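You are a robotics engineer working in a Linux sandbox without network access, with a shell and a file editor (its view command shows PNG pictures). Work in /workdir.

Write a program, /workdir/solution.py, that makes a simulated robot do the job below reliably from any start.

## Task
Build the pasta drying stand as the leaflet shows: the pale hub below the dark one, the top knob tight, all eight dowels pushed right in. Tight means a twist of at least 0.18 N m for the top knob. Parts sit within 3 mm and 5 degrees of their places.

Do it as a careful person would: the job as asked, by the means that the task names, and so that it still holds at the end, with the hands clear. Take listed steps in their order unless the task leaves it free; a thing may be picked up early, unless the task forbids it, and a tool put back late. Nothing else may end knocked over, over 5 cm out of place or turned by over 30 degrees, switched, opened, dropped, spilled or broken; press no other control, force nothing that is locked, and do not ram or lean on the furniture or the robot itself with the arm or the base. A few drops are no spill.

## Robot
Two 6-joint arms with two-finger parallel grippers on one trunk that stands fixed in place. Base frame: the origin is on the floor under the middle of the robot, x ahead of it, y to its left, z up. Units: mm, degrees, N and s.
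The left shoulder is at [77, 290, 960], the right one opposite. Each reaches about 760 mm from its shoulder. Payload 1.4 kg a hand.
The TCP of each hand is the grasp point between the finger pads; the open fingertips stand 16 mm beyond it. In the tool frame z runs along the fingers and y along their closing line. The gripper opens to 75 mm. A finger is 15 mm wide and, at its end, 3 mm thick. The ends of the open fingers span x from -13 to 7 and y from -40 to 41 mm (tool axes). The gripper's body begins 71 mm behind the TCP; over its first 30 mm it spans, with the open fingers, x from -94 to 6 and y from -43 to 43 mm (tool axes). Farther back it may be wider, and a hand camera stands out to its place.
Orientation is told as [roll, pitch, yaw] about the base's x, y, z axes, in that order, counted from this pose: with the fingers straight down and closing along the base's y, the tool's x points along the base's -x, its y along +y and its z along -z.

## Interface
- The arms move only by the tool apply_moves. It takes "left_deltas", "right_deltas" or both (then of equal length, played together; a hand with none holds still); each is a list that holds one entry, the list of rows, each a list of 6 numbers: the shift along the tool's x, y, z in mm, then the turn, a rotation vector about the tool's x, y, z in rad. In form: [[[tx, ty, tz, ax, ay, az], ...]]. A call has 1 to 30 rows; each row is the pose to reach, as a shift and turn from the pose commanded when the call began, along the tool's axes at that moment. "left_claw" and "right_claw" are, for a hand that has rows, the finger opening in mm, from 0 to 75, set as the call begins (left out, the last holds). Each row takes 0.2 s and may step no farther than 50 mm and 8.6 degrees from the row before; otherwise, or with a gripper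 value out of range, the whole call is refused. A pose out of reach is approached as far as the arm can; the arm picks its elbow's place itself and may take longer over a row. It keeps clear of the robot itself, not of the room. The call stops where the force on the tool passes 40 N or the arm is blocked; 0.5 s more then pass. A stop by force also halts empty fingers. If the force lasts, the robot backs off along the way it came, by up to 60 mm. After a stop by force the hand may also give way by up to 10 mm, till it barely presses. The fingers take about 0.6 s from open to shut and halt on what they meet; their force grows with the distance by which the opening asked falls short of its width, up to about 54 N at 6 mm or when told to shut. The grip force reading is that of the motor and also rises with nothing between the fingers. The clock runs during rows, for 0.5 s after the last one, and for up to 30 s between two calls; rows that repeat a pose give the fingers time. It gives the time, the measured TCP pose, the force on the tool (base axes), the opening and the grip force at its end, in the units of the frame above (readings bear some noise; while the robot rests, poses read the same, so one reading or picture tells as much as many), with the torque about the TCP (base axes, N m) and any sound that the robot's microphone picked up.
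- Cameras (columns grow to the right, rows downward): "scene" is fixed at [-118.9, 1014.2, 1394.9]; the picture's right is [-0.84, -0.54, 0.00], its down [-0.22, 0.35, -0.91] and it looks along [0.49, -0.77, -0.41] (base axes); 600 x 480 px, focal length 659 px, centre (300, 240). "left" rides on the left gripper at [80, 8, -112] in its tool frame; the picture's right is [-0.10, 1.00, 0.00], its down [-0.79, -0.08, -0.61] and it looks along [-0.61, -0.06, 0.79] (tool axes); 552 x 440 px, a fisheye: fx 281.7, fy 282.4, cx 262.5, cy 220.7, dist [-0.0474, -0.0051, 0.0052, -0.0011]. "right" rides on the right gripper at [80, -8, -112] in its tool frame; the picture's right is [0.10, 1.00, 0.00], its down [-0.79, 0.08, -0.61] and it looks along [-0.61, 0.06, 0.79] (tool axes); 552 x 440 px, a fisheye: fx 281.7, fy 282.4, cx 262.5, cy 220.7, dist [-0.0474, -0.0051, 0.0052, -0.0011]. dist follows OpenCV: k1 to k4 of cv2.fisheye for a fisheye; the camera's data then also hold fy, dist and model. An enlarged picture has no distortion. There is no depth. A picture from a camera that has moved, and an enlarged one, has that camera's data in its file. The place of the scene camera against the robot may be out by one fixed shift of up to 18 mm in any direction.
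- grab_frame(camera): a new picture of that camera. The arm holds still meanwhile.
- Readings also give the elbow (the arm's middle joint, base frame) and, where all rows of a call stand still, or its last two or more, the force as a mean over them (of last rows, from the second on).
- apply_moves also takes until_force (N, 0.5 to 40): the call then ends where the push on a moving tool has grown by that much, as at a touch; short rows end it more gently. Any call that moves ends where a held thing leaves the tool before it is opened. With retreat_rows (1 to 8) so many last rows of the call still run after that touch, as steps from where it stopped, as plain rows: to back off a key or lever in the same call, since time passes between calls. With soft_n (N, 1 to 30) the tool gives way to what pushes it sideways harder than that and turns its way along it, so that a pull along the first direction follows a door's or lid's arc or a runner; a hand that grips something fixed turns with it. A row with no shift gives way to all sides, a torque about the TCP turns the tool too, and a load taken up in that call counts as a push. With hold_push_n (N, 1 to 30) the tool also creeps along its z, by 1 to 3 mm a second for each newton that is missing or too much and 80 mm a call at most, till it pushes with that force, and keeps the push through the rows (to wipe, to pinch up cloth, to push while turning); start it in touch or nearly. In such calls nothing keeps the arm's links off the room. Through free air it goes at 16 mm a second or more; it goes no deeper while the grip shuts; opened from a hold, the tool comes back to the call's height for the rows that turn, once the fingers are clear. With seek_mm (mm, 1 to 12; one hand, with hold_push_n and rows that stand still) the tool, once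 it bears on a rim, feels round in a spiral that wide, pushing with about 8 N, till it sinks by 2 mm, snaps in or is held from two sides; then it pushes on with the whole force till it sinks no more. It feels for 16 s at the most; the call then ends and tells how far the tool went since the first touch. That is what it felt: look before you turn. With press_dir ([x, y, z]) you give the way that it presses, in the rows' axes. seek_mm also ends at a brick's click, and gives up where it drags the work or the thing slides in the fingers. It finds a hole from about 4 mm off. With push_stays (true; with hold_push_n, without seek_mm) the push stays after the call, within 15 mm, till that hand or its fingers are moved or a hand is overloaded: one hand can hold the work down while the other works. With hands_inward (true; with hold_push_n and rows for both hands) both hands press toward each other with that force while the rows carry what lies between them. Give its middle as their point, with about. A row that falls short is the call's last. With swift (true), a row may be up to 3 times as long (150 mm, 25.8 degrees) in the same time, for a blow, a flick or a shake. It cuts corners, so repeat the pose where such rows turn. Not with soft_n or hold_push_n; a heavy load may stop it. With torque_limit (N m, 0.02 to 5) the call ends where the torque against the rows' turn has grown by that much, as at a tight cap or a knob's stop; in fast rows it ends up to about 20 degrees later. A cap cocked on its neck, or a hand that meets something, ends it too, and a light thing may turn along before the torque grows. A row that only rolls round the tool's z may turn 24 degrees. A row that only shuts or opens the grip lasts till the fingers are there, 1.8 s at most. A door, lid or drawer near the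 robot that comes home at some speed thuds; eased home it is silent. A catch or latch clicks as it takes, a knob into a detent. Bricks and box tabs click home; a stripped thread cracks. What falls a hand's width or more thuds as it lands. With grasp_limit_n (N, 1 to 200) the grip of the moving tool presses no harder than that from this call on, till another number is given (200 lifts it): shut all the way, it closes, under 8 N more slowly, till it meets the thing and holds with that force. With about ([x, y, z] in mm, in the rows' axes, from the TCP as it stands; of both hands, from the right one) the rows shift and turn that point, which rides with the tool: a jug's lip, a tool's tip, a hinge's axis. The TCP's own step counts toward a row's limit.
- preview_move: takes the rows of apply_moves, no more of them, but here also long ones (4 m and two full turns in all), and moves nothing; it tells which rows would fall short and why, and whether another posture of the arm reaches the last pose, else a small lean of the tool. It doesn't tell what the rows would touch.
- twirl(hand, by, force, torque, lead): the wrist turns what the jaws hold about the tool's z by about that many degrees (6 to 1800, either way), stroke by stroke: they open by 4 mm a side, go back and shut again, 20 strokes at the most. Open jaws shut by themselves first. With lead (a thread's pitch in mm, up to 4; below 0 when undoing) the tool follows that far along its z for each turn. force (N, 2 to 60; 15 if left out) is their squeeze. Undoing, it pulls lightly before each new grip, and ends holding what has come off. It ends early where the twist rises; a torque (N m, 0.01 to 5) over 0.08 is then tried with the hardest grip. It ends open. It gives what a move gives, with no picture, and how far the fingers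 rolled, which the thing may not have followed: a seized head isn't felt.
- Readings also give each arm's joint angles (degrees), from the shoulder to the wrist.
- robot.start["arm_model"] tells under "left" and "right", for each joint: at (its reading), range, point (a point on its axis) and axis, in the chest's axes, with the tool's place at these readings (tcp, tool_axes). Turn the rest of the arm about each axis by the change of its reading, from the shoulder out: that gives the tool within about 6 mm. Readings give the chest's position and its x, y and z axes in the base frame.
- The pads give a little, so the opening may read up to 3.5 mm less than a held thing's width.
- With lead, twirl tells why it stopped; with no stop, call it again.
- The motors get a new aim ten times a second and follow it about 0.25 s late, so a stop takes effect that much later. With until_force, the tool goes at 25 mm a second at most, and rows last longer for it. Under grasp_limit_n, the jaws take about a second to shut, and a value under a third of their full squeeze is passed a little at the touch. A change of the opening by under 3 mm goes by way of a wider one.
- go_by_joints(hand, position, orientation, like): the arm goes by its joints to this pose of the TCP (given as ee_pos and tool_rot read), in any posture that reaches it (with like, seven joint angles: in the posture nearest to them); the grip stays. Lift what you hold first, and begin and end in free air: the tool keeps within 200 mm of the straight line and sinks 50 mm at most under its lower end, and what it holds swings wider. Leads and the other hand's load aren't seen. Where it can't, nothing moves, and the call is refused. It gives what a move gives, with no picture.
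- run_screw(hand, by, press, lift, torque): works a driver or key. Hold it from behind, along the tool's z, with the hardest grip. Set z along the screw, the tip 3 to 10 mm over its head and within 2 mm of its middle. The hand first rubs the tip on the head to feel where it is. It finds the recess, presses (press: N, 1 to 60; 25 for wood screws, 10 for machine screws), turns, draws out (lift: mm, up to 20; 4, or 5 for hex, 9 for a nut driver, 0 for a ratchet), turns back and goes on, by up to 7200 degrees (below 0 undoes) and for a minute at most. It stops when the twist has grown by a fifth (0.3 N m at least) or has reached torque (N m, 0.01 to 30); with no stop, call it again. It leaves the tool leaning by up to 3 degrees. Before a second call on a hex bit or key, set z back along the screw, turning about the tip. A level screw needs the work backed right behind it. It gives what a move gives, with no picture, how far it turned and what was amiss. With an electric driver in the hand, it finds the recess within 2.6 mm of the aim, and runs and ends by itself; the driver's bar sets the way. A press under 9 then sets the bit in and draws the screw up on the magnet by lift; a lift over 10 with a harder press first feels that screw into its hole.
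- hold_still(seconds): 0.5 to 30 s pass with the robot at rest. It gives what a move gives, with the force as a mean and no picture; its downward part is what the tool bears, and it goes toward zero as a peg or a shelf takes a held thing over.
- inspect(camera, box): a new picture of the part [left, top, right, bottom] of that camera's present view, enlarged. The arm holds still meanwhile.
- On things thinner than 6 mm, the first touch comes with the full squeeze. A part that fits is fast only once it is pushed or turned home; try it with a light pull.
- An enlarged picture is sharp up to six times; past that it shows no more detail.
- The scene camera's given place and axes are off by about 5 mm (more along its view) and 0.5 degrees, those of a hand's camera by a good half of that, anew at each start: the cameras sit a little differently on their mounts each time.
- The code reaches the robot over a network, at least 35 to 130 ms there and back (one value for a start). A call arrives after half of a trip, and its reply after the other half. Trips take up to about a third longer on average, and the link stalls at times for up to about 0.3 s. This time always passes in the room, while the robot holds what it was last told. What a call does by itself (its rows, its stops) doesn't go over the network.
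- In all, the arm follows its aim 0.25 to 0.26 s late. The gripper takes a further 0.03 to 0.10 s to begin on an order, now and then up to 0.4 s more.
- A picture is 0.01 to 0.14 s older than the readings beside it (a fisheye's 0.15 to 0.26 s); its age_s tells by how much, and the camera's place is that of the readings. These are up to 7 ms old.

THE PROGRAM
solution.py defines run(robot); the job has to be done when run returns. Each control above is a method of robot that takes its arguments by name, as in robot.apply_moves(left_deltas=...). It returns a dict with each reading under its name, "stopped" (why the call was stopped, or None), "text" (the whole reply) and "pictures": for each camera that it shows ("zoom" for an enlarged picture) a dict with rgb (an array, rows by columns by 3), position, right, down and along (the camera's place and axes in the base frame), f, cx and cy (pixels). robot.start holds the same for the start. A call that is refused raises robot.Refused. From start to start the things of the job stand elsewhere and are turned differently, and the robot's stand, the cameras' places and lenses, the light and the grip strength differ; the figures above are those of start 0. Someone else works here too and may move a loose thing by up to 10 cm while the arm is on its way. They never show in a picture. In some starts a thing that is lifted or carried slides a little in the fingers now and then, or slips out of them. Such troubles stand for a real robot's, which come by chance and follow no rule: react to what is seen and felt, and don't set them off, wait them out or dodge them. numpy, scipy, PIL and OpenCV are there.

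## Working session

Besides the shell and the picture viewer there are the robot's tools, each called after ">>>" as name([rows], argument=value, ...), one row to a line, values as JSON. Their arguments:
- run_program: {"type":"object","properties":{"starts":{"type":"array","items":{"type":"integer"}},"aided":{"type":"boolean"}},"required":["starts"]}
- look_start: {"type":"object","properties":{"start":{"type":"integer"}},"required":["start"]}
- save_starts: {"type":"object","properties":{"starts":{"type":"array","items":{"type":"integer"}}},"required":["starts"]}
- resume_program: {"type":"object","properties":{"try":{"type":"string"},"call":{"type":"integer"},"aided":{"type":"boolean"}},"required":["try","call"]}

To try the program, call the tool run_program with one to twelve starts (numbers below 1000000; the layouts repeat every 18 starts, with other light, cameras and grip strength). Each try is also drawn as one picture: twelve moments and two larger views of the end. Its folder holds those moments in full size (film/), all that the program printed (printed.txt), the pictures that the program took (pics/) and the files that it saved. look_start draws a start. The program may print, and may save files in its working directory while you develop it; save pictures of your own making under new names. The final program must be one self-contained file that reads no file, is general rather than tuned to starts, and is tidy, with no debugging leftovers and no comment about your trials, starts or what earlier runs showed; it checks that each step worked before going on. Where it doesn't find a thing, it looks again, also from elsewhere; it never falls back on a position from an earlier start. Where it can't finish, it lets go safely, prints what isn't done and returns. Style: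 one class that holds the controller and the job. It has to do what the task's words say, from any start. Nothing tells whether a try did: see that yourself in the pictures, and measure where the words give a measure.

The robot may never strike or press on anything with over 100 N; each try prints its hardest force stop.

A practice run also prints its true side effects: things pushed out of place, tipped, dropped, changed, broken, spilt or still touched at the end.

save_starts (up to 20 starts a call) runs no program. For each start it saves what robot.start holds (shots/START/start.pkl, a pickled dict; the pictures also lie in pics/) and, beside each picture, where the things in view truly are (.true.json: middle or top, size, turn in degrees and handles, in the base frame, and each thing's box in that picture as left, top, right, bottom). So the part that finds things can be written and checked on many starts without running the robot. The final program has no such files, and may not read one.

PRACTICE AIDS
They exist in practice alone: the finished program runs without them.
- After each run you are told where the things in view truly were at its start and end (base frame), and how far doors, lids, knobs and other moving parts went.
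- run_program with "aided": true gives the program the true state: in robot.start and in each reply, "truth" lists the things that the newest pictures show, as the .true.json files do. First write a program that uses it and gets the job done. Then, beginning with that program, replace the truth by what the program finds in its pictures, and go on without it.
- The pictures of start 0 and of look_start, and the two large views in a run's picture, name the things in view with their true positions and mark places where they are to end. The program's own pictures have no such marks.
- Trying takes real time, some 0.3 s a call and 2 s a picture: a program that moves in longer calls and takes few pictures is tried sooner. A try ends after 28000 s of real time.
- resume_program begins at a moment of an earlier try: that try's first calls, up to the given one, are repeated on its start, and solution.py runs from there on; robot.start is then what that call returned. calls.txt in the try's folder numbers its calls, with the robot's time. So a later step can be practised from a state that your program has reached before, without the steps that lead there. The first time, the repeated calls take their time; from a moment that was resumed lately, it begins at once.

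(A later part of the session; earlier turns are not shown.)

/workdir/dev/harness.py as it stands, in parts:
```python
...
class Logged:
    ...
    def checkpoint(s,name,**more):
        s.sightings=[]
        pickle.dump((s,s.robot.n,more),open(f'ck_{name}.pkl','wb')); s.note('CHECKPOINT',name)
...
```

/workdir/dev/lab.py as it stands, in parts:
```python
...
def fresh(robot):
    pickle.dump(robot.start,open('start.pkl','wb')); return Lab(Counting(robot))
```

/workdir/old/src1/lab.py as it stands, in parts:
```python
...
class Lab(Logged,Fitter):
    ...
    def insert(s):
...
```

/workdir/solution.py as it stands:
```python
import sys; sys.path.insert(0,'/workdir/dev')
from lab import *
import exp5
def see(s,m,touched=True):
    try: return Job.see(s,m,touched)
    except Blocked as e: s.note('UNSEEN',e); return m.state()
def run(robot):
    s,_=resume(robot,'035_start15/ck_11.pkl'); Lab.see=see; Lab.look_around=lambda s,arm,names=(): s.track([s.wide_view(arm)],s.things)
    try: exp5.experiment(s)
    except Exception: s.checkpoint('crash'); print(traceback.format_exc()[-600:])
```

```bash
cd /workdir; cat > dev/stub.py <<'E'
import sys; sys.path.insert(0,'/workdir/dev')
from lab import *
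def run(robot):
    s=fresh(robot)
    try: s.run(); print('calls',s.robot.n)
    except Exception: s.checkpoint('crash'); print(traceback.format_exc()[-600:])
E
cp dev/stub.py solution.py; mkdir -p old/src5; cp src/*.py old/src5/; cat src/e_move.py; cat src/d_sense.py
```

```text
from d_sense import *

FRICTION = np.array([0.27, 1.05, 0.35, 0.4, 0.5, 0.38])
SCATTER = np.array([0.1, 0.22, 0.22, 0.12, 0.12, 0.1])
SAG = np.array([0, 0.15, 0.1, 0, 0, 0])
STIFFNESS = np.array([80.0, 80.0, 80.0, 10.0, 10.0, 10.0])
WEIGHTS = {"foot": 2.0, "cross": 2.0, "post": 0.9, "pale": 0.4, "dark": 0.4}
LEVERS = np.array([8.0, 8.0, 7.0, 4.5, 3.5, 2.0])
LINK_BALLS = {1: [[0, 0, z, 50] for z in (200, 264)],
              2: [[x, 0, 60, 46] for x in (50, 115, 180, 245)],
              3: [[40, 0, 30, 46], [74, 0, 45, 42]]}
UP = np.array([0.0, 0.0, 1.0])


class Motion(Senses):

    # ------------------------------------------------------------ room

    def load(self, arm):
        """Balls, in the tool's axes, that fill what rides in a hand."""
        return [np.c_[carry(inv(arm.world) @ thing.world, thing.shape.balls[:, :3]), thing.shape.balls[:, 3]]
                for thing in self.riders(arm)]

    def balls(self, arm, q, width, load=()):
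        """Centres and radii of balls that fill an arm at each of the joint angles q."""
        hand = np.vstack([SHAPES["finger+"].balls + [0, width / 2, 0, 0], SHAPES["finger-"].balls - [0, width / 2, 0, 0],
                          SHAPES["palm"].balls + [0, 0, 0, 3], *load])
        frames = links(arm.name, q)
        groups = [(arm.true_pose(q), hand)] + [(frames[i], np.array(balls)) for i, balls in LINK_BALLS.items()]
        return (np.concatenate([carry(frame, balls[:, :3]) for frame, balls in groups], -2),
                np.concatenate([balls[:, 3] for _, balls in groups]))

    def clearance(self, arm, q, width, load=(), ignore=(), floor=TABLE, other_at=None):
        """How far (up to 40 mm) an arm keeps from the table, the things and the other arm at each of q."""
        centres, radii = self.balls(arm, q, width, load)
        gaps = np.minimum(centres[..., 2] - np.where(radii < 8, floor, TABLE) - radii, 40.0)
        radii = np.broadcast_to(radii, gaps.shape)
        low, high = centres - radii[..., None] - 40, centres + radii[..., None] + 40
        for thing in self.things + self.fixtures:
            if thing not in ignore and arm not in thing.chain():
                corners = self.extent(thing)
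                near = ((high > corners.min(0)) & (low < corners.max(0))).all(-1)
                if near.any():
                    distance = thing.shape.distance(carry(inv(thing.world), centres[near]))
                    gaps[near] = np.minimum(gaps[near], distance - radii[near])
        other = self.other(arm)
        if other not in ignore:
            points, sizes = self.balls(other, other.joints if other_at is None else other_at, other.width)
            points, sizes = points.reshape(-1, 3), np.resize(sizes, points.size // 3)
            near = ((high > points.min(0) - 65) & (low < points.max(0) + 65)).all(-1)
            distance = (cdist(centres[near], points) - sizes).min(-1, initial=99.0)
            gaps[near] = np.minimum(gaps[near], distance - radii[near] - 14)
        return gaps.min(-1)

    def route(self, arm, goal, margin):
        """Joint angles from the present ones to the goal between which the arm and its load pass freely, or None."""
        ends, load, random = np.array([arm.joints, goal]), self.load(arm), np.random.default_rng(self.setbacks)
        at_ends = self.clearance(arm, ends, arm.width, load)

        def free(a, b):
            q = np.linspace(a, b, int(np.abs(b - a) @ LEVERS / 12) + 2)
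            gone = np.maximum(np.linalg.norm((q[:, None] - ends) * LEVERS, axis=-1) - 1000 / margin, 0)
            needed = np.minimum((at_ends - 1.5 + 0.15 * gone).min(1), margin)
            return all((self.clearance(arm, q[i::4], arm.width, load) >= needed[i::4]).all() for i in range(min(len(q), 4)))

        if free(*ends):
            return ends
        around = np.vstack([ends, ends.mean(0), arm.rest])[random.integers(4, size=500)]
        raised = shift(*random.normal([0, 0, 60], 60, (250, 3)).T) @ forward(arm.name, around[:250])
        up, back = grid((0, 40, 90), (0, 40, 90))
        backed = shift(z=up[1:]) @ forward(arm.name, ends[:, None]) @ shift(z=-back[1:])
        vias = np.vstack([inverse(arm.name, np.vstack([*backed, raised])), arm.rest,
                          around[250:] + random.normal(0, 1, (250, 6)) * 130 / LEVERS])
        vias = vias[leeway(vias) > 2]
        nodes = np.vstack([ends, vias[self.clearance(arm, vias, arm.width, load) > margin + 3]])
        length, passed = cdist(nodes * LEVERS, nodes * LEVERS), set()
        cost = length + 120
        for _ in range(500):
            total, before = dijkstra(cost, indices=1, return_predecessors=True)
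            if np.isinf(total[0]):
                break
            path = [0]
            while path[-1] != 1:
                path.append(before[path[-1]])
            for a, b in set(itertools.pairwise(path)) - passed:
                if not free(nodes[a], nodes[b]):
                    alike = np.exp(-np.square(length[[a, b]] / (0.4 * length[a, b])))  # ways like it may be blocked too
                    cost += (np.outer(*alike) + np.outer(*alike[::-1])) * 0.2 * length
                    cost[a, b] = cost[b, a] = np.inf
                    break
                passed.add((a, b))
            else:
                return nodes[path]
        return None

    # ------------------------------------------------------------ moving

    def aims(self, arm, q, force=np.zeros(3), at=np.zeros(3)):
        """What to command so that the soft joints stand at q, bear their load and push with a force at a tool point."""
        frames = links(arm.name, q)
        axes, origins = joint_axes(arm.name, frames), np.stack([f[..., :3, 3] for f in frames[:6]], -2)
        pushes = [(at, force)]
        if arm.held:
            pushes.append((carry(arm.held.local, arm.held.shape.balls[:, :3].mean(0)), WEIGHTS.get(arm.held.name, 0.15) * UP))
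        torque = sum(dot(np.cross(carry(frames[-1], point)[..., None, :] - origins, push[..., None, :]), axes)
                     for point, push in pushes)
        return q - SAG + np.degrees(torque / 1000 / STIFFNESS)

    def play(self, arm, aims, claw=None, partner=None, **options):
        """Sends the motors through joint angles, a row for each; `partner` holds those of the other arm."""
        arms, aims = ([arm], [aims]) if partner is None else ([arm, self.other(arm)], [aims, partner])
        aims = np.stack([np.vstack([a.command, rows]) for a, rows in zip(arms, aims)], 1)
        aims = np.clip(aims, JOINT_LOW + 0.3, JOINT_HIGH - 0.3)
        poses = np.stack([forward(a.name, aims[:, i]) for i, a in enumerate(arms)], 1)
        mm, degrees = apart(poses[:-1], poses[1:])
        splits = np.maximum(mm / 47, degrees / 8.2).max(1).astype(int) + 1
        aims = np.vstack([np.linspace(a, b, n + 1)[1:] for a, b, n in zip(aims, aims[1:], splits)])
        if claw is not None:
            options[arm.name + "_claw"], arm.gripping = float(claw), claw == 0
        for rows in np.array_split(aims, (len(aims) + 29) // 30):
            deltas = {a.name + "_deltas": [twist(inv(forward(a.name, a.command)) @ forward(a.name, rows[:, i])).tolist()]
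                      for i, a in enumerate(arms)}
            reply = self.read(self.robot.apply_moves(**deltas, **options))
            self.moved = True
            for i, a in enumerate(arms):
                a.command = a.joints if reply["stopped"] else rows[-1, i]
            self.note("play", arm, len(rows), options)
            if reply["stopped"] or "out of reach" in reply["text"]:
                self.left.in_step = self.right.in_step = False
                raise Blocked(reply["stopped"] or "out of reach")

    def fall_in_step(self, arm):
        """Makes the commanded pose known again."""
        if not arm.in_step:
            q = np.clip(self.aims(arm, arm.joints), JOINT_LOW + 1.5, JOINT_HIGH - 1.5)
            aim = forward(arm.name, q)
            turn = Rotation.from_matrix((aim @ DOWN)[:3, :3]).as_euler("xyz", degrees=True)
            self.read(self.robot.go_by_joints(hand=arm.name, position=aim[:3, 3].tolist(), orientation=turn.tolist()))
            arm.command, arm.in_step = q, True

    @staticmethod
    def paced(arm, q, pace):
        """Joint angles along a fine path, with steps up to `pace` mm and a gentle start and end."""
        poses = forward(arm.name, q)
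        mm, degrees = apart(poses[:-1], poses[1:])
        gone = np.r_[0, np.cumsum(np.max([mm, 5.5 * degrees, 4 * np.abs(np.diff(q, axis=0)).max(1)], 0) + 1e-6)]
        for count in itertools.count(1):
            steps = np.minimum(np.minimum(np.arange(1, count + 1), np.arange(count, 0, -1)) * 12.0, pace)
            if steps.sum() >= gone[-1]:
                at = np.cumsum(steps) / steps.sum() * gone[-1]
                return np.transpose([np.interp(at, gone, joint) for joint in q.T])

    def reach(self, arm, tools):
        q = arm.joints_for(tools)
        if (leeway(q) < 0.3).any():
            raise Blocked("out of reach")
        return q

    def try_travel(self, arm, goal, claw=None):
        """Takes an arm through free air to joint angles, and tells whether there was a way."""
        self.fall_in_step(arm)
        for margin, pace in ((22, 42), (11, 24)):
            if np.isfinite(goal).all() and (route := self.route(arm, goal, margin)) is not None:
                path = [self.paced(arm, np.linspace(a, b, 40), pace) for a, b in itertools.pairwise(route)]
                self.play(arm, self.aims(arm, np.vstack(path)), claw)
                return True
        return False

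    def travel(self, arm, goal, claw=None):
        if not self.try_travel(arm, goal, claw):
            arm.dead_ends += 1
            raise Blocked("no free way")

    def park(self, arm):
        """Takes an empty arm out of the way."""
        places = np.array([arm.outlook(270, y, 990, 0, 10) for y in (380, 450, 520)])
        goal = places[self.clearance(arm, places, arm.width).round().argmax()]
        if np.abs(goal - arm.joints).max() > 3:
            self.travel(arm, goal)

    def follow(self, arm, tools, pace=20, force=np.zeros(3), **options):
        """Takes the tool along a fine path, the motors leading by what friction takes; the fingers go first."""
        q = self.paced(arm, self.reach(arm, tools), pace)
        lead = np.clip(np.diff(np.vstack([arm.joints, q]), axis=0) / 0.15, -1, 1) * FRICTION * 0.9
        aims = self.aims(arm, q, force)
        wait = [arm.command] * (2 if "claw" in options else 0)
        self.play(arm, np.vstack([*wait, aims + lead, aims[-1] + lead[-1] / 2]), **options)

    def slide(self, arm, tool, pace=20, **options):
        self.follow(arm, between(arm.world, tool, np.linspace(0, 1, 21)), pace, **options)

    def withdraw(self, arm, distance=40.0):
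        """Takes an open hand off what it held, by the way that leaves it most room."""
        up, tilt, back = grid((0, 0.5, 1), (0, -10, 10), (1, 0.6, 0.25, 0))
        goals = shift(z=up * distance) @ arm.world @ rot("y", tilt) @ shift(z=-back * distance)
        q = arm.joints_for(between(arm.world, goals[:, None], np.linspace(0.2, 1, 5)))
        reached = np.flatnonzero((leeway(q) > 0.5).all(1))
        if len(reached):
            gaps = np.minimum(self.clearance(arm, q[reached], arm.width), [4, 6, 8, 12, 16])
            merit = gaps.sum(1) + 3 * gaps.min(1) - (up + np.abs(tilt) / 10 - back)[reached]
            self.slide(arm, goals[reached[merit.argmax()]], 25)

    def settle(self, arm, tool, at=EYE, within=1.0, rounds=3):
        """Brings a frame on the tool to where it is at a pose close by, with the joints that are worth moving."""
        for _ in range(rounds):
            off = twist(inv(arm.world @ at) @ tool @ at) / spread(1, 0.6)
            if np.linalg.norm(off) < within:
                return
            slopes = adjoint(inv(at)) @ joint_slopes(arm.name, arm.joints) / spread(1, 0.6)[:, None]
            chosen = np.transpose(grid(*[(0, 1)] * 6))[:, None] * slopes
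            steps = np.linalg.pinv(chosen) @ off
            step = steps[(np.square(steps @ slopes.T - off).sum(1) + np.square(chosen * SCATTER).sum((1, 2))).argmin()]
            way, goal = np.sign(step.round(3)), arm.joints + step
            if not way.any():
                return
            lead = (way > 0).astype(int), np.arange(6)
            self.play(arm, self.aims(arm, goal) + way * FRICTION * arm.drag[lead] * np.array([[1], [1], [0]]))
            arm.drag[lead] = np.clip(arm.drag[lead] + 0.6 * way * (goal - arm.joints) / FRICTION, 0.2, 1.8)

    def press(self, arm, tools, forces, at, shake=1.4, partner=None):
        """Leads the tool through poses while it pushes with forces at a tool point, shaking its joints free."""
        aims = self.aims(arm, self.reach(arm, tools), forces, at)
        beat = np.r_[0.6, (-1.0) ** np.arange(1, len(aims) - 1), 0][:, None]
        self.play(arm, aims + shake * beat * FRICTION * [1, 1, -1, -1, 1, 1], partner=partner)

    def relax(self, arm):
        """Takes all push off an arm where it stands."""
        self.play(arm, np.linspace(arm.command, self.aims(arm, arm.joints), 3)[1:])

    def grip(self, arm, width, force=200):
        self.play(arm, [arm.command], width, grasp_limit_n=force)
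from c_vision import *


# ---------------------------------------------------------------- the parts and their places

# How a part lies on the table: its colours and pose, the heights at which its footprint is solid, the footprint's
# symmetry about the vertical and the poses that the footprint leaves open.
Rest = namedtuple("Rest", "colours pose heights symmetry variants", defaults=[EYE[None]])
ON_SIDE, EITHER_END, BORE_TURNS = rot("y", 90), rot("x", [0, 180]), turns(15, 90)
LYING = {
    "knob": Rest(["red"], EYE, (18, 28), 1),
    "spacer": Rest(["green"], shift(z=20), (2, 38), 1, BORE_TURNS),
    "disc": Rest(["white"], shift(z=5), (2, 8), 1, BORE_TURNS),
    "dark": Rest(["dark"], shift(z=14), (2, 26), 1, BORE_TURNS),
    "block": Rest(["wood"], shift(z=15), (2, 28), 90),
    "post": Rest(["wood"], shift(-125, 0, 13) @ ON_SIDE, (8, 19), 360),
    "foot": Rest(["wood"], shift(z=15), (2, 14), 180, turns(180)),
    "cross": Rest(["wood"], shift(z=15), (16, 28), 180),
    "pale": Rest(["wood"], shift(z=14), (2, 26), 1, BORE_TURNS),
    "dowel": Rest(["wood"], shift(z=17) @ ON_SIDE, (17,), 180),
}
FALLEN = {
    "knob": [Rest(["red"], shift(-15.5, 0, 16.9) @ ON_SIDE, (12, 22), 1, shift(z=15.5) @ rot("x", range(0, 360, 30)) @ shift(z=-15.5)),
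             Rest(["red"], shift(z=31) @ rot("x", 180), (3, 13), 1)],
    "spacer": [Rest(["green"], shift(z=15.8) @ ON_SIDE, (12, 20), 180, BORE_TURNS)],
    "dark": [Rest(["dark"], shift(z=28) @ ON_SIDE, (18, 38), 180, turns(45, 90))],
    "rod": [Rest(["wood", "blue"], shift(z=7) @ ON_SIDE, (6,), 360, EITHER_END)],
    "cross": [Rest(["wood"], shift(z=37), (38, 50), 180)],
    "pale": [Rest(["wood"], shift(z=28) @ ON_SIDE, (18, 38), 180, turns(45, 90))],
    "dowel": [Rest(["wood"], shift(z=5) @ ON_SIDE, (5,), 180)],
< truncated lines 262-265 >
...eading and its tilt.
OUTLOOKS = [(290, 380, 1000, 8, 5), (300, 150, 1000, -15, 5), (420, 150, 1050, -10, 22), (420, 380, 1050, 5, 22),
            (400, 30, 1030, -35, 22), (500, 260, 1000, 0, 30), (330, 500, 1000, 30, 8), (230, 260, 1000, -10, 0),
            (480, 470, 980, 25, 30), (500, 80, 1000, -25, 35), (330, -10, 1000, -45, 10), (380, 280, 1020, 0, 12)]


class GiveUp(Exception):
    """The job cannot go on."""


class Blocked(Exception):
    """A step has met trouble, and may be tried again."""


class Senses:
    def __init__(self, robot):
        self.robot, self.belief, self.things, self.fixtures = robot, Belief(), [], [Body("trunk")]
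        self.left, self.right = self.arms = Arm("left"), Arm("right")
        for arm in self.arms:
            self.belief.enlist(arm, arm.first_doubt())
            self.belief.enlist(arm.camera, spread(2.5, 0.4))
        self.blue, self.paper = np.zeros((2, len(MAP_X), len(MAP_Y)), np.uint8)
        self.moved, self.last_seen, self.sightings, self.setbacks, self.tries = False, {}, [], 0, 0
        self.table, self.site, self.mating, self.tight = None, None, None, False
        self.feeder, self.turner = self.arms
        self.read(robot.start)
        for arm in self.arms:
            arm.camera.local = inv(arm.reading) @ camera_pose(robot.start["pictures"][arm.name])

    # ------------------------------------------------------------ what is known

    def read(self, reply):
        self.reply = reply
        for arm in self.arms:
            turn = Rotation.from_euler("xyz", reply[arm.name + "_tool_rot"], degrees=True).as_matrix()
            reading = pose(turn, reply[arm.name + "_ee_pos"]) @ DOWN
            joints, told = inverse(arm.name, reading), np.delete(reply[arm.name + "_joint angles"], 2)
            self.belief.follow(arm, reading, joints if np.abs(joints - told).max() < 1 else told)
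            arm.width = reply[arm.name + "_gripper_width"]
            for finger, side in zip(arm.fingers, (1, -1)):
                finger.local = shift(y=side * arm.width / 2)
        return reply

    def other(self, arm):
        return self.right if arm is self.left else self.left

    def named(self, name):
        return [thing for thing in self.things if thing.name == name]

    def one(self, name):
        return next(iter(self.named(name)), None)

    def riders(self, body):
        """A body and the things that ride on it."""
        return [thing for thing in self.things if body in thing.chain()]

    def lacking(self, name):
        return len(self.named(name)) < (8 if name == "dowel" else 1)

    def forget(self, body):
        self.last_seen[body.name] = body.world[:3, 3]
        self.things = [thing for thing in self.things if body not in thing.chain()]
        self.fixtures = [fixture for fixture in self.fixtures if body not in fixture.chain()]

    def blockers(self):
        return self.things + self.left.parts + self.right.parts

    @staticmethod
    def extent(*bodies):
        return np.vstack([carry(body.world, corners) for body in bodies for corners in body.shape.corners])

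    def loosen_on_table(self, thing, mm, degrees, leaning=False):
        middle = shift(*self.extent(thing).mean(0))
        height, tilt = (12, 12) if leaning else (0.6 if thing.name == "dowel" else 0.1, 0.1)
        self.belief.loosen(thing, spread((mm, mm, height), (tilt, tilt, degrees)), inv(thing.world) @ middle)

    # ------------------------------------------------------------ seeing

    def steady(self):
        """Lets the arms come to rest, since a picture is older than the readings."""
        if self.moved:
            self.moved = False
            self.read(self.robot.hold_still(seconds=0.5))

    def wide_view(self, arm):
        self.steady()
        picture = self.robot.grab_frame(camera=arm.name)["pictures"][arm.name]
        arm.lens = View(picture, arm.camera)
        gains = arm.lens.white_balance()
        if gains is not None and not arm.balanced:
            arm.gains, arm.balanced = gains / gains[1], True
        return View(picture, arm.camera, arm.gains * (1.0 if gains is None else gains[1]))

    def close_view(self, arm, points, margin=12):
        """An enlarged picture round some points, or None if they are out of sight."""
        self.steady()
        seen = carry(inv(arm.camera.world), points)
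        pixels = arm.lens.project(seen)
        pixels = pixels[arm.lens.contains(pixels) & (seen[:, 2] > 10)]
        if not len(pixels):
            return None
        half = np.clip(np.ptp(pixels, axis=0).max() / 2 + margin, 40, 170)
        middle = np.clip((pixels.min(0) + pixels.max(0)) / 2, half, arm.lens.size - half)
        box = np.r_[middle - half, middle + half].astype(int).tolist()
        picture = self.robot.inspect(camera=arm.name, box=box)["pictures"]["zoom"]
        return View(picture, arm.camera, arm.gains)

    def track(self, views, bodies):
        """Fits bodies to the views, leaving out what is not where it should be. Gives the bodies met and missed."""
        for view in views:
            self.belief.unsettle(view.camera.parent, 0.03)
        blockers, saved, self.sightings = self.blockers(), self.belief.save(), []
        shown = [(v, b) for v in views for b in bodies if (v.edges(b, blockers, 100)[4] == 0).sum() > 8]
        pairs = shown
        while pairs:
            self.belief.align(pairs, blockers)
            self.sightings = self.belief.fit(pairs, blockers, (5, 3.5, 2.2, 1.4, 1))
            marks = {(s.view, s.body): s.mark() for s in self.sightings}
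            worst = min(marks.values(), default=0)
            pairs = [pair for pair, mark in marks.items() if mark > min(worst + 0.2, 0.44)]
            if worst > 0.44:
                break
            self.belief.load(saved)
        met = {body for _, body in pairs}
        self.note("track", views, met, {body for _, body in shown} - met)
        return met, {body for _, body in shown} - met

    def sideways_doubt(self, body, arm):
        middle = carry(inv(arm.camera.world), self.extent(body).mean(0))
        return self.belief.doubt(body, arm.camera, inv(body.world) @ arm.camera.world @ shift(*middle))[:2].max()

    def observe(self, arms, points, main, others=()):
        """Looks closely at the bodies round some points, after a wide view if the main ones are in doubt."""
        for arm in arms:
            if max(self.sideways_doubt(body, arm) for body in main) > 2:
                self.track([self.wide_view(arm)], self.things)
        views = [view for arm in arms if (view := self.close_view(arm, points))]
        return self.track(views, list(dict.fromkeys([*main, *others])))[0]

    # ------------------------------------------------------------ finding things

    def look_around(self, arm, names=()):
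        """Takes a wide view, brings the things in it up to date and searches it for the named ones."""
        view = self.wide_view(arm)
        missed = self.track([view], self.things)[1]
        if "rod" in names and self.lacking("rod"):
            missed |= set(self.named("block"))
        for thing in [thing for thing in self.things if thing in missed and thing.parent is None]:
            if thing.name == "block" or len(self.riders(thing)) == 1:
                self.question(arm, view, thing)
            elif any(view.bare(self.one(name), self.blockers()) for name in BARS):
                self.search_stand(view)
        self.discover(arm, view, names)
        return view

    def search_stand(self, view):
        """Tries the stand, which has been pushed out of place, at every turn."""
        foot, saved, results = self.one("foot"), self.belief.save(), []
        for turn in range(-180, 180, 15):
            self.belief.reset(foot, None, foot.local @ rot("z", turn), spread((45, 45, 0.1), (0.1, 0.1, 5)))
            if self.track([view], self.riders(foot))[0] >= set(map(self.one, BARS)):
                points = sum(s.met().sum() * s.share() for s in self.sightings)
                results.append((points * (1 - abs(turn) / 3000), self.belief.save()))
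            self.belief.load(saved)
        self.belief.load(max(results, key=lambda result: result[0], default=(0, saved))[1])
        self.note("stand searched", np.array([result[0] for result in results]).round(), foot.world[:2, 3])

    def question(self, arm, view, thing):
        """Searches anew for a thing that was missed; it stays as it was unless it is found or plainly gone."""
        known, count, bare = (self.things, self.fixtures), len(self.named(thing.name)), view.bare(thing, self.blockers())
        self.forget(thing)
        self.discover(arm, view, [thing.name])
        self.note("question", thing.name, thing.world[:2, 3], "bare", bare, "found", len(self.named(thing.name)) >= count)
        if not bare and len(self.named(thing.name)) < count:
            self.things, self.fixtures = known

    def discover(self, arm, view, names):
        """Searches a view for parts that are not known yet."""
        for name in [name for name in NAMES if name in names]:
            rests = [LYING[name]] if name in LYING else []
            rests += FALLEN.get(name, []) if self.setbacks else []
            tried, found = np.zeros(self.blue.shape, np.float32), True
            while found and rests and self.lacking(name):
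                taken = sum((view.shadow(thing, np.mean(rests[0].heights)) for thing in self.things), tried)
                hidden, found = cv2.dilate(taken, np.ones((3, 3))) > 0, False
                spots = sorted(((*spot, rest) for rest in rests for spot in view.spot(SHAPES[name], rest, hidden)),
                               key=lambda spot: -spot[0])
                while spots and self.lacking(name):
                    middles = [self.extent(Body(name, place)).mean(0)[:2] for _, place, _ in spots]
                    alike = np.linalg.norm(middles - middles[0], axis=1) < 25
                    tried += footprint(SHAPES[name], spots[0][1])
                    places = [place @ rest.variants for _, place, rest in itertools.compress(spots, alike)]
                    found |= self.identify(arm, view, name, np.vstack(places))
                    spots = list(itertools.compress(spots, ~alike))

    def promising(self, arm, view, group):
        """Whether a wide view shows all of a place, and in it the colours of the bodies guessed there."""
        body, corners, eye = group[0], self.extent(*group), arm.camera.world[:3, 3]
        covered = np.any([part.shape.hides(carry(back := inv(part.world), corners), carry(back, eye), 3) for part in arm.parts], 0)
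        if not view.contains(view.pixels(corners), 5).all() or covered.mean() > 0.1 or view.on_table(body, self.blockers()) < 0.2:
            return False
        if body.name in ("pale", "block", "dark"):
            top = np.c_[polygon(15, 12) + body.world[:2, 3], np.full(12, self.extent(body)[:, 2].max())]
            if (np.median(view.sample(view.pixels(top)[:, None])[..., 1]) < 72) != (body.name == "dark"):
                return False
        for rod in group[1:]:
            handle = view.pixels(carry(rod.world, np.transpose(grid(range(-15, 16, 5), range(-15, 16, 5), 50))))
            return likeness(view.sample(handle[:, None]), INDEX["blue"]).max() > 0.3
        return True

    def guess(self, name, place):
        """A body at a place, and the lifting rod in it if it is the rod's block."""
        body = Body(name, place)
        return [body, Body("rod", ROD_IN_BLOCK, body)] if name == "block" and self.lacking("rod") else [body]

    def identify(self, arm, view, name, places):
        """Tries which part, in which of some poses, best explains the picture, and adds it if one does."""
        if not self.promising(arm, view, group := self.guess(name, places[0])):
            return False
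        view, saved, results = self.close_view(arm, self.extent(*group)), self.belief.save(), []
        for leaning, rival, place in itertools.product(range(1 + bool(self.setbacks)), BARS if name in BARS else [name], places):
            body, *rods = group = self.guess(rival, place)
            self.belief.enlist(body, np.zeros(6))
            self.loosen_on_table(body, 30, 10, leaning)
            for rod in rods:
                self.belief.enlist(rod, spread(0.5, 1.5))
            blockers = self.blockers() + group
            seen = self.belief.fit([(view, b) for b in group], blockers, (9, 7, 5, 3, 2, 1.3))
            if len(seen) == len(group):
                alone = view.on_table(body, blockers) > 0.35 and seen[0].count > 0.65 * len(view.edges(body, [])[0])
                good = alone and seen[0].weakest(seen[0].kind == 0) > 0.5 and min(s.share() for s in seen) > 0.65
                good &= -4 < self.extent(body)[:, 2].min() - TABLE < 35
                results.append((seen[0].share() + 0.5 * seen[0].share(2) - 0.07 * leaning, good, group, self.belief.save(), seen))
            self.belief.load(saved)
        if not results:
            return False
        _, good, group, fitted, self.sightings = max(results, key=lambda result: result[0])
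        self.note("identify", name, places[0, :2, 3].round(), group[0].name, good, np.sort([r[0] for r in results])[::-1][:3], view)
        if not good or not self.lacking(group[0].name):
            return False
        self.belief.load(fitted)
        self.things, self.last_seen[group[0].name] = self.things + group, places[0, :3, 3]
        if name == "dowel" and abs(group[0].world[2, 3] - TABLE - 17) < 2:
            self.fixtures = self.fixtures + [Body("rails", parent=group[0])]
        return True

    def chart(self, view):
        """Notes where a view shows the table, and where paper."""
        rgb, inside = view.from_above(TABLE)
        self.blue |= cv2.morphologyEx((inside & (likeness(rgb, INDEX["table"]) > 0.5)).astype(np.uint8),
                                      cv2.MORPH_OPEN, np.ones((7, 7)))
        self.paper |= inside & (likeness(rgb, INDEX["white"]) > 0.3)

    def finish_chart(self):
        """Works out the table's outline, and sets up what stands on it as paper, the leaflet, as an obstacle."""
        _, labels, stats, _ = cv2.connectedComponentsWithStats(self.blue)
        outline = cv2.convexHull(cv2.findNonZero((labels == stats[1:, 4].argmax() + 1).astype(np.uint8)))
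        cells = outline[:, 0, ::-1] * CELL + [MAP_X[0], MAP_Y[0]]
        self.table = Shape("table").solid(cells, -1000, 1000)
        paper = self.paper & ~self.blue & cv2.fillConvexPoly(np.zeros_like(self.blue), outline, 1)
        paper = cv2.morphologyEx(cv2.dilate(paper, np.ones((5, 5))), cv2.MORPH_OPEN, np.ones((29, 29)))
        for contour in cv2.findContours(paper, cv2.RETR_EXTERNAL, cv2.CHAIN_APPROX_SIMPLE)[0]:
            self.fixtures.append(leaflet := Body("leaflet"))
            leaflet.shape = Shape("white").solid(contour[:, 0, ::-1] * CELL + [MAP_X[0], MAP_Y[0]], TABLE, TABLE + 320)

    def note(self, *words):
        pass
```

```bash
cd /workdir; cat src/f_plan.py; df -h /workdir | tail -1; du -sh runs
```

```text
from e_move import *


def grips(middle, tilts, best_tilt, depths=(6,), headings=range(0, 360, 15), places=(0,), best_place=0, rolls=(0,), rise=0):
    """Tool poses in a part's axes round the middle of the pinch, and how little each is liked."""
    tilt, depth, heading, place, roll = grid(tilts, depths, headings, places, rolls)
    tools = middle @ shift(z=rise * np.abs(roll)) @ rot("x", roll) @ rot("z", heading) @ shift(place) @ pointing(0, tilt)
    return tools @ shift(z=-depth), (np.abs(np.abs(place) - best_place) / 30 + np.abs(tilt - best_tilt) / 20
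                                     + (depth - depths[0]) / 5 + np.abs(roll) * (0.02 + rise / 3))


LENGTHWISE, ROLLS = (0, 180), range(-20, 21, 10)
TILTS = (*range(15, 46, 5), *range(60, 136, 15), 0, *range(-135, -44, 15))
BAR_GRIPS = grips(shift(z=1), (-15, 0, 15, 30, 40, 50), 0, (5,), LENGTHWISE,
                  [side * place for side in (1, -1) for place in (36, 48, 62, 80, 100, 118)], 36, ROLLS, 0.4)
FOOT_HOLDS = grips(shift(z=1), range(-10, 51, 10), 0, (5,), LENGTHWISE, [*range(40, 125, 12), *range(-40, -125, -12)])[0]
GRIPS = {
    "foot": BAR_GRIPS,
    "cross": BAR_GRIPS,
    "post": grips(shift(z=80) @ inv(ON_SIDE) @ shift(z=1), (*range(-30, 1, 5), 15, 30, 45), -15, (5,), LENGTHWISE,
                  range(-25, 66, 10), 15, ROLLS, 0.3),
    "rod": grips(shift(z=50), TILTS, 15, (4, 11)),
    "pale": grips(shift(z=1), TILTS, 35, headings=range(0, 360, 45)),
    "dark": grips(shift(z=1), TILTS, 30, headings=range(0, 360, 45)),
    "spacer": grips(EYE, TILTS, 30, (4,)),
    "disc": grips(shift(z=2.5), TILTS, 30, (13,)),
    "knob": grips(shift(z=23), TILTS, 40, (6, 11)),
    "dowel": grips(inv(ON_SIDE), (0, 16, 24, 32, 40), 32, (7, 10, 14), LENGTHWISE, (-24, -12, 0, -36, 30), 22, range(-40, 41, 5)),
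}
USUAL_DOWEL_GRIP = GRIPS["dowel"][0][GRIPS["dowel"][1].argmin()]
WIDTHS = {"foot": 44, "cross": 44, "post": 26, "rod": 16, "pale": 56, "dark": 56, "spacer": 31.5, "disc": 47, "knob": 34,
          "dowel": 10}
FINGERTIPS = np.transpose(grid((-3, 6.4), (-1, 1), 16))
HOVER = 45.0
Choice = namedtuple("Choice", "cost arm grip index", defaults=[np.inf, None, None, None])

# Where each part goes: the part that takes it, its possible poses there, where it enters and how far it slides in.
SEATS = {
    "cross": ("foot", rot("z", 90) @ turns(180), shift(z=15), 30.0),
    "post": ("foot", shift(z=15) @ turns(90), shift(z=15), 28.5),
    "rod": ("foot", shift(105, 0, 60.3) @ turns(15), shift(105, 0, 15), 24.7),
    "pale": ("post", shift(z=174) @ turns(90), shift(z=265), 105.0),
    "spacer": ("post", shift(z=208) @ turns(90), shift(z=265), 77.0),
    "dark": ("post", shift(z=242) @ turns(90), shift(z=265), 37.0),
    "disc": ("post", shift(z=261) @ turns(90), shift(z=265), 9.0),
    "knob": ("post", shift(z=266) @ turns(15), shift(z=279.5), 13.5),
}
# The hand's body meets the post's top before the pale hub is down, so the hub slides the rest by itself.
LET_GO_HEIGHT = {"pale": 35.0}
HOLES = {hub: rot("z", phase) @ turns(90) @ shift(28) @ rot("y", 90) for hub, phase in (("pale", 45), ("dark", 0))}
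HOLE_DEPTH = 17.0
DROOP = shift(z=-5) @ rot("y", 3.7) @ shift(z=5.6)  # of a dowel that is let go, in the frame of its hole's mouth
HOLD_HEADING = 8.0
KNOB_TURNS = (24.0, -21.0)  # back until the knob drops onto its stud, then on until the thread takes


class Planner(Motion):

    # ------------------------------------------------------------ choosing grips and poses

    def opening(self, thing):
        """How wide the fingers stand to take a thing; narrower after trouble, for the sake of tight places."""
        return min(WIDTHS[thing.name] + 22 - 4 * np.clip(self.tries - 1, 0, 3), 75)

    def rate(self, arm, tools, width, ignore, least=1.0, sway=0.0):
        """A cost for each row of tool poses; infinite if one of them is out of reach or touches something.

        `sway` is how far the hand may stray toward the robot."""
        q = arm.joints_for(tools)
        room, cost = leeway(q).min(-1), np.full(tools.shape[:-3], np.inf)
        ok = (room > 2.5) & (carry(tools, FINGERTIPS * [1, width / 2 + 2, 1])[..., 2].min((-1, -2)) > TABLE - 0.5)
        if ok.any():
            gap = self.clearance(arm, q[ok], width, ignore=ignore, floor=TABLE - 8).min(-1)
            camera = SHAPES["trunk"].distance(carry(tools[ok], CAMERA_BALL[:3])).min(-1) - CAMERA_BALL[3]
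            gap = np.minimum(gap, camera - sway)
            cost[ok] = np.where(gap > least, 6 / room[ok] + 4 / np.maximum(gap, 0.5), np.inf)
        return cost

    def picks(self, arm, thing):
        """The best grips by which an arm can lift a thing, with their costs."""
        if arm.held is thing:
            return inv(thing.local)[None], np.zeros(1)
        tools, cost = GRIPS[thing.name]
        lifted = shift(z=np.array([0, 20, HOVER])) @ (thing.world @ tools)[:, None]
        cost = cost + self.rate(arm, lifted, self.opening(thing), (thing, self.other(arm)))
        best = np.argsort(cost)[:min(np.isfinite(cost).sum(), 100)]
        return tools[best], cost[best]

    def transfers(self, thing, ways, liking=0.0):
        """The choices, best first, for taking a thing through one of some rows of poses. The last stands for none."""
        choices = []
        for arm in [arm for arm in self.arms if arm.held is thing] or self.arms:
            tools, cost = self.picks(arm, thing)
            if len(tools) and len(ways):
                cost = cost[:, None] + 3 * arm.dead_ends + max(SIDE[arm.name] * thing.world[1, 3] - 100, 0) / 80 + liking
                cost = cost + self.rate(arm, ways @ tools[:, None, None], WIDTHS[thing.name] + 14, (thing, self.other(arm)), sway=12)
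                choices += [Choice(cost[i, j], arm, tools[i], j) for j, i in enumerate(cost.argmin(0)) if cost[i, j] < np.inf]
        return sorted(choices, key=lambda choice: choice.cost) + [Choice()]

    def fitting(self, thing):
        """The best choice for taking a part into its seat."""
        host, seats, _, depth = SEATS[thing.name]
        ways = shift(z=np.array([LET_GO_HEIGHT.get(thing.name, 0), depth, depth + 35]))
        if thing.name == "knob":
            ways = np.vstack([shift(z=depth - 8) @ rot("z", KNOB_TURNS), ways[1:]])
        if thing.name == "post":  # the hand has to back off it
            ways = np.vstack([ways, [shift(-45, 0, 15)]])
        return self.transfers(thing, self.one(host).world @ seats[:, None] @ ways)[0]

    def settings_down(self, thing, places, liking=0.0):
        """The choices, best first, for taking a thing to one of some places on the table."""
        return self.transfers(thing, shift(z=np.array([0, HOVER])) @ places[:, None], liking)

    def room(self, shape, places, bodies):
        """How far a shape keeps from each of some bodies at each of some places."""
        centres, radii = carry(places, shape.balls[:, :3]), shape.balls[:, 3]
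        return np.array([(body.shape.distance(carry(inv(body.world), centres)) - radii).min(-1) for body in bodies])

    def loose_things(self, *but):
        return [thing for thing in self.things if thing.parent is None and thing.name not in ("block", "dowel", *but)]

    def standing_things(self):
        """What must not be moved."""
        return self.fixtures + [thing for thing in self.things if thing.chain()[-1].name in ("block", "dowel")]

    def choose_site(self):
        """A pose for the foot bar at which both arms can work on the stand and turn it round."""
        foot, loose = self.one("foot"), self.loose_things("foot")
        x, y, yaw = grid(np.arange(280, 521, 15), np.arange(-210, 211, 15), np.arange(0, 180, 15))
        sites = np.vstack([foot.world[None], shift(x, y, TABLE + 15) @ rot("z", yaw)])
        middle = sites[:, :3, 3]
        near, far = (np.linalg.norm((middle - arm.root[:3, 3])[:, :2], axis=1) for arm in (self.turner, self.feeder))
        free = np.min([body.shape.distance(carry(inv(body.world), middle)) for body in self.standing_things()], 0)
        inside = -self.table.distance(middle)
        ok = (near < 515) & (far < 580) & (free > 140) & (inside > 95)
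        cost = (np.abs(near - 395) / 60) ** 2 + (np.abs(far - 450) / 90) ** 2 + np.maximum(175 - free, 0) / 15
        cost += np.maximum(135 - inside, 0) / 20 + 0.6 * (np.arange(len(sites)) > 0)
        sites, cost = sites[ok], cost[ok]
        across = self.room(SHAPES["cross"], sites @ rot("z", 90), loose)
        across[loose.index(self.one("cross"))] = 99
        gaps = np.minimum(self.room(SHAPES["foot"], sites, loose), across)
        cost += np.where(gaps < 16, 3.5, np.maximum(45 - gaps, 0) / 25).sum(0)
        best = np.inf, None
        for i in np.argsort(cost)[:12]:
            in_way = [thing for thing, gap in zip(loose, gaps[:, i]) if gap < 16]
            for site in sites[i] @ turns(180):
                if cost[i] < best[0] - 0.5:
                    best = min(best, (cost[i] + self.rehearse(site, in_way), site), key=lambda choice: choice[0])
        self.note("site", best[0], best[1] if best[1] is None else twist(best[1])[[0, 1, 5]] / spread(1, 1)[[0, 1, 5]])
        if best[1] is None:
            raise GiveUp("there is no room for the stand")
        return best[1]

    def rehearse(self, site, gone):
        """How much more than usual the first steps would cost with the foot bar at a site and some things gone."""
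        saved, things, foot = self.belief.save(), self.things, self.one("foot")
        self.things = [thing for thing in things if thing not in gone or thing.name in ("cross", "post")]
        costs = [0 if apart(foot.world, site)[1] < 1 > apart(foot.world, site)[0] else self.settings_down(foot, site[None])[0].cost]
        foot.local = site
        for name, (host, seats, _, _) in SEATS.items():
            thing = next(thing for thing in things if thing.name == name)
            if host == "foot":
                costs.append(0 if thing in gone else self.fitting(thing).cost)
            self.things = list({*self.things, thing})
            thing.parent, thing.local = self.one(host), seats[0]
        if leeway(q := self.turner.joints_for(self.knob_hold(self.turner))) > 0:
            self.belief.follow(self.turner, forward(self.turner.name, q), q)
        for turn in (-8, 8):
            foot.local = site @ rot("z", turn)
            costs.append(self.foot_hold(self.feeder, 8)[0])
        self.belief.load(saved)
        self.things = things
        return np.clip(np.array(costs) - 2, 0, [4, 3, 4, 20, 5, 5]).sum()

    def spare_places(self, thing):
        """Free places of all kinds on the table, off the stand's site and within easy reach, and how little each is liked."""
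        others = [body for body in self.things + self.fixtures if body is not thing]
        others += [Body("foot", self.site), Body("cross", self.site @ rot("z", 90))]
        x, y = grid(np.arange(270, 561, 20), np.arange(-480, 481, 20))
        reach = np.min([np.hypot(x - arm.root[0, 3], y - arm.root[1, 3]) for arm in self.arms], 0)
        rests = [LYING[thing.name]] if thing.name in LYING else []
        if thing.name != "cross" and thing.name in FALLEN and (not rests or thing.world[2, 2] < 0.7):
            rests = rests + FALLEN[thing.name][:1]
        found = []
        for rest, yaw in itertools.product(rests, turns(30)):
            places = shift(x, y, TABLE) @ yaw @ rest.pose
            if abs(rest.pose[2, 2]) < 0.5:  # on its side, it is to lie rolled as it does now
                roll = np.degrees(np.arctan2(thing.world[2, 1], -thing.world[2, 0]))
                places = places @ rot("z", 90 * round(roll / 90) if thing.name in ("post", *HOLES) else roll)
            mm, degrees = apart(thing.world, places)
            gap = np.minimum(self.room(thing.shape, places, others).min(0),
                             10 - self.table.distance(carry(places, thing.shape.balls[:, :3])).max(-1))
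            cost = np.abs(reach - 380) / 80 + mm / 250 + degrees / 200 + np.where(gap > 22, np.maximum(75 - gap, 0) / 15, np.inf)
            for band in np.array_split(np.argsort(y, kind="stable"), 7):
                best = band[cost[band].argmin()]
                found += [(places[best], cost[best])] if cost[best] < np.inf else []
        if not found:
            raise Blocked(f"there is no room for the {thing.name}")
        return map(np.array, zip(*found))

    def handy_places(self, thing, use):
        """Spare places for a thing, liked the better the less `use` says that it costs to take it on from there."""
        (places, liking), saved = self.spare_places(thing), self.belief.save()
        useful = np.full(len(places), np.inf)
        for choice in self.settings_down(thing, places, liking)[:-1][:24]:
            thing.parent, thing.local, self.left.held, self.right.held = None, places[choice.index], None, None
            useful[choice.index] = min(use(thing), 12)
            self.belief.load(saved)
        return places, liking + useful

    def lookouts(self, arm, points, shun, other_at):
        """Joint angles, best first, from which an arm sees points well, if possible not along the direction `shun`."""
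        target = points.mean(0)
        yaw, tilt, roll, side, back = grid(range(-135, 136, 15), range(0, 91, 15), (-30, 0, 30), (0, 30), (110, 150, 210))
        q = inverse(arm.name, shift(*target) @ pointing(yaw, tilt, roll) @ shift(-side - 15, 0, -back))
        q = q[leeway(q) > 6]
        q = q[self.clearance(arm, q, 75) > 28]
        q = q[self.clearance(arm, q, 75, ignore=self.things, other_at=other_at) > 24]
        eyes = carry(arm.true_pose(q), arm.camera.local[:3, 3])
        cost = np.linalg.norm(eyes - target, axis=1) / 100 + np.abs(q - arm.joints) @ LEVERS / 1500
        cost += np.abs(angle(eyes - target, UP) - 55) / 30 + 3 * np.abs(unit(eyes - target) @ unit(shun))
        for body in self.blockers():
            if arm not in body.chain() and len(eyes):
                back = inv(body.world)
                for point in carry(back, points):
                    cost += 4 / len(points) * body.shape.hides(carry(back, eyes), point)
        return q[np.argsort(cost)]

    def foot_hold(self, arm, least):
        """The cost, bar and grip by which an arm best holds the stand's foot."""
        bars = [self.one("foot"), self.one("cross")]
        tools = np.vstack([bar.world @ FOOT_HOLDS for bar in bars])
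        cost = self.rate(arm, tools[:, None] @ shift(z=np.array([0, -20, -45])), 68, bars, least)
        bar, grip = divmod(cost.argmin(), len(FOOT_HOLDS))
        return cost.min(), bars[bar], FOOT_HOLDS[grip]

    def round_knob(self, arm, headings, tilt):
        """Tool poses that pinch the knob on the stand, at headings counted from the way from the arm's shoulder."""
        x, y, z = self.one("knob").world[:3, 3]
        ahead = np.degrees(np.arctan2(y - arm.root[1, 3], x - arm.root[0, 3]))
        return shift(x, y, z + 23) @ pointing(ahead + np.asarray(headings, float), tilt) @ shift(z=-6)

    def knob_stroke(self, arm):
        """The tilt, and the first and the last heading, of the widest clockwise stroke that an arm has on the knob."""
        headings, strokes = np.arange(0, 51, 5), []
        for tilt in self.knob_tilt(arm) + np.array([2, 8, -4]):
            tools = self.round_knob(arm, np.array([headings, -headings]), tilt)[..., None, :, :]
            free = np.isfinite(self.rate(arm, tools, 50, self.riders(self.one("post"))))
            free &= leeway(arm.joints_for(tools))[..., 0] > 4
            first, last = 5 * (free.cumprod(1).sum(1) - 1)
            strokes.append((tilt, first, -last))
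        tilt, first, last = max(strokes, key=lambda stroke: stroke[1] - stroke[2])
        if first - last < 20:
            raise Blocked("no room to turn the knob")
        return tilt, first, last

    def dowel_seat(self, hub, mouths, tool, turn=0.0):
        """The cost, mouth and seat of the one of some holes that suits a grip best, were the stand turned by an angle."""
        arm, holder = self.feeder, self.turner
        hole, roll = grid(range(len(mouths)), np.arange(0, 360, 10))
        seats, flip = mouths[hole] @ shift(z=80 - HOLE_DEPTH) @ rot("z", roll), rot("x", 180 * (tool[2, 2] > 0))
        tools = hub.world @ rot("z", turn) @ seats[:, None] @ shift(z=np.array([0, 20, 48])) @ flip @ tool
        there = [dowel for dowel in self.named("dowel") if turn or dowel is arm.held or dowel.parent is hub]
        cost = self.rate(arm, tools, 20, [holder, *there], 4)
        cost += np.abs(np.degrees(np.arcsin(tools[:, 0, 2, 1]))) / 60 + 9 * (tools[:, 0, 2, 2] > 0)
        ok = np.isfinite(cost)
        if ok.any():
            gap = self.clearance(arm, arm.joints_for(tools[ok, 0]), 20, ignore=self.things, other_at=holder.joints_for(self.knob_hold(holder)))
            cost[ok] += np.where(gap > 14, (40 - gap) / 20, np.inf)
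        best = cost.argmin()
        return cost[best], mouths[hole[best]], seats[best] @ flip

    def knob_tilt(self, arm):
        """The farther off the stand, the more the hand leans to reach its top."""
        return np.interp(np.hypot(*(self.one("foot").world - arm.root)[:2, 3]), (450, 560), (36, 58))

    def knob_hold(self, arm):
        """The tool pose in which an arm holds the stand steady by its knob."""
        return self.round_knob(arm, HOLD_HEADING * SIDE[arm.name], self.knob_tilt(arm))
/dev/vda        252G   16G   66G  20% /
8.2G	runs
```

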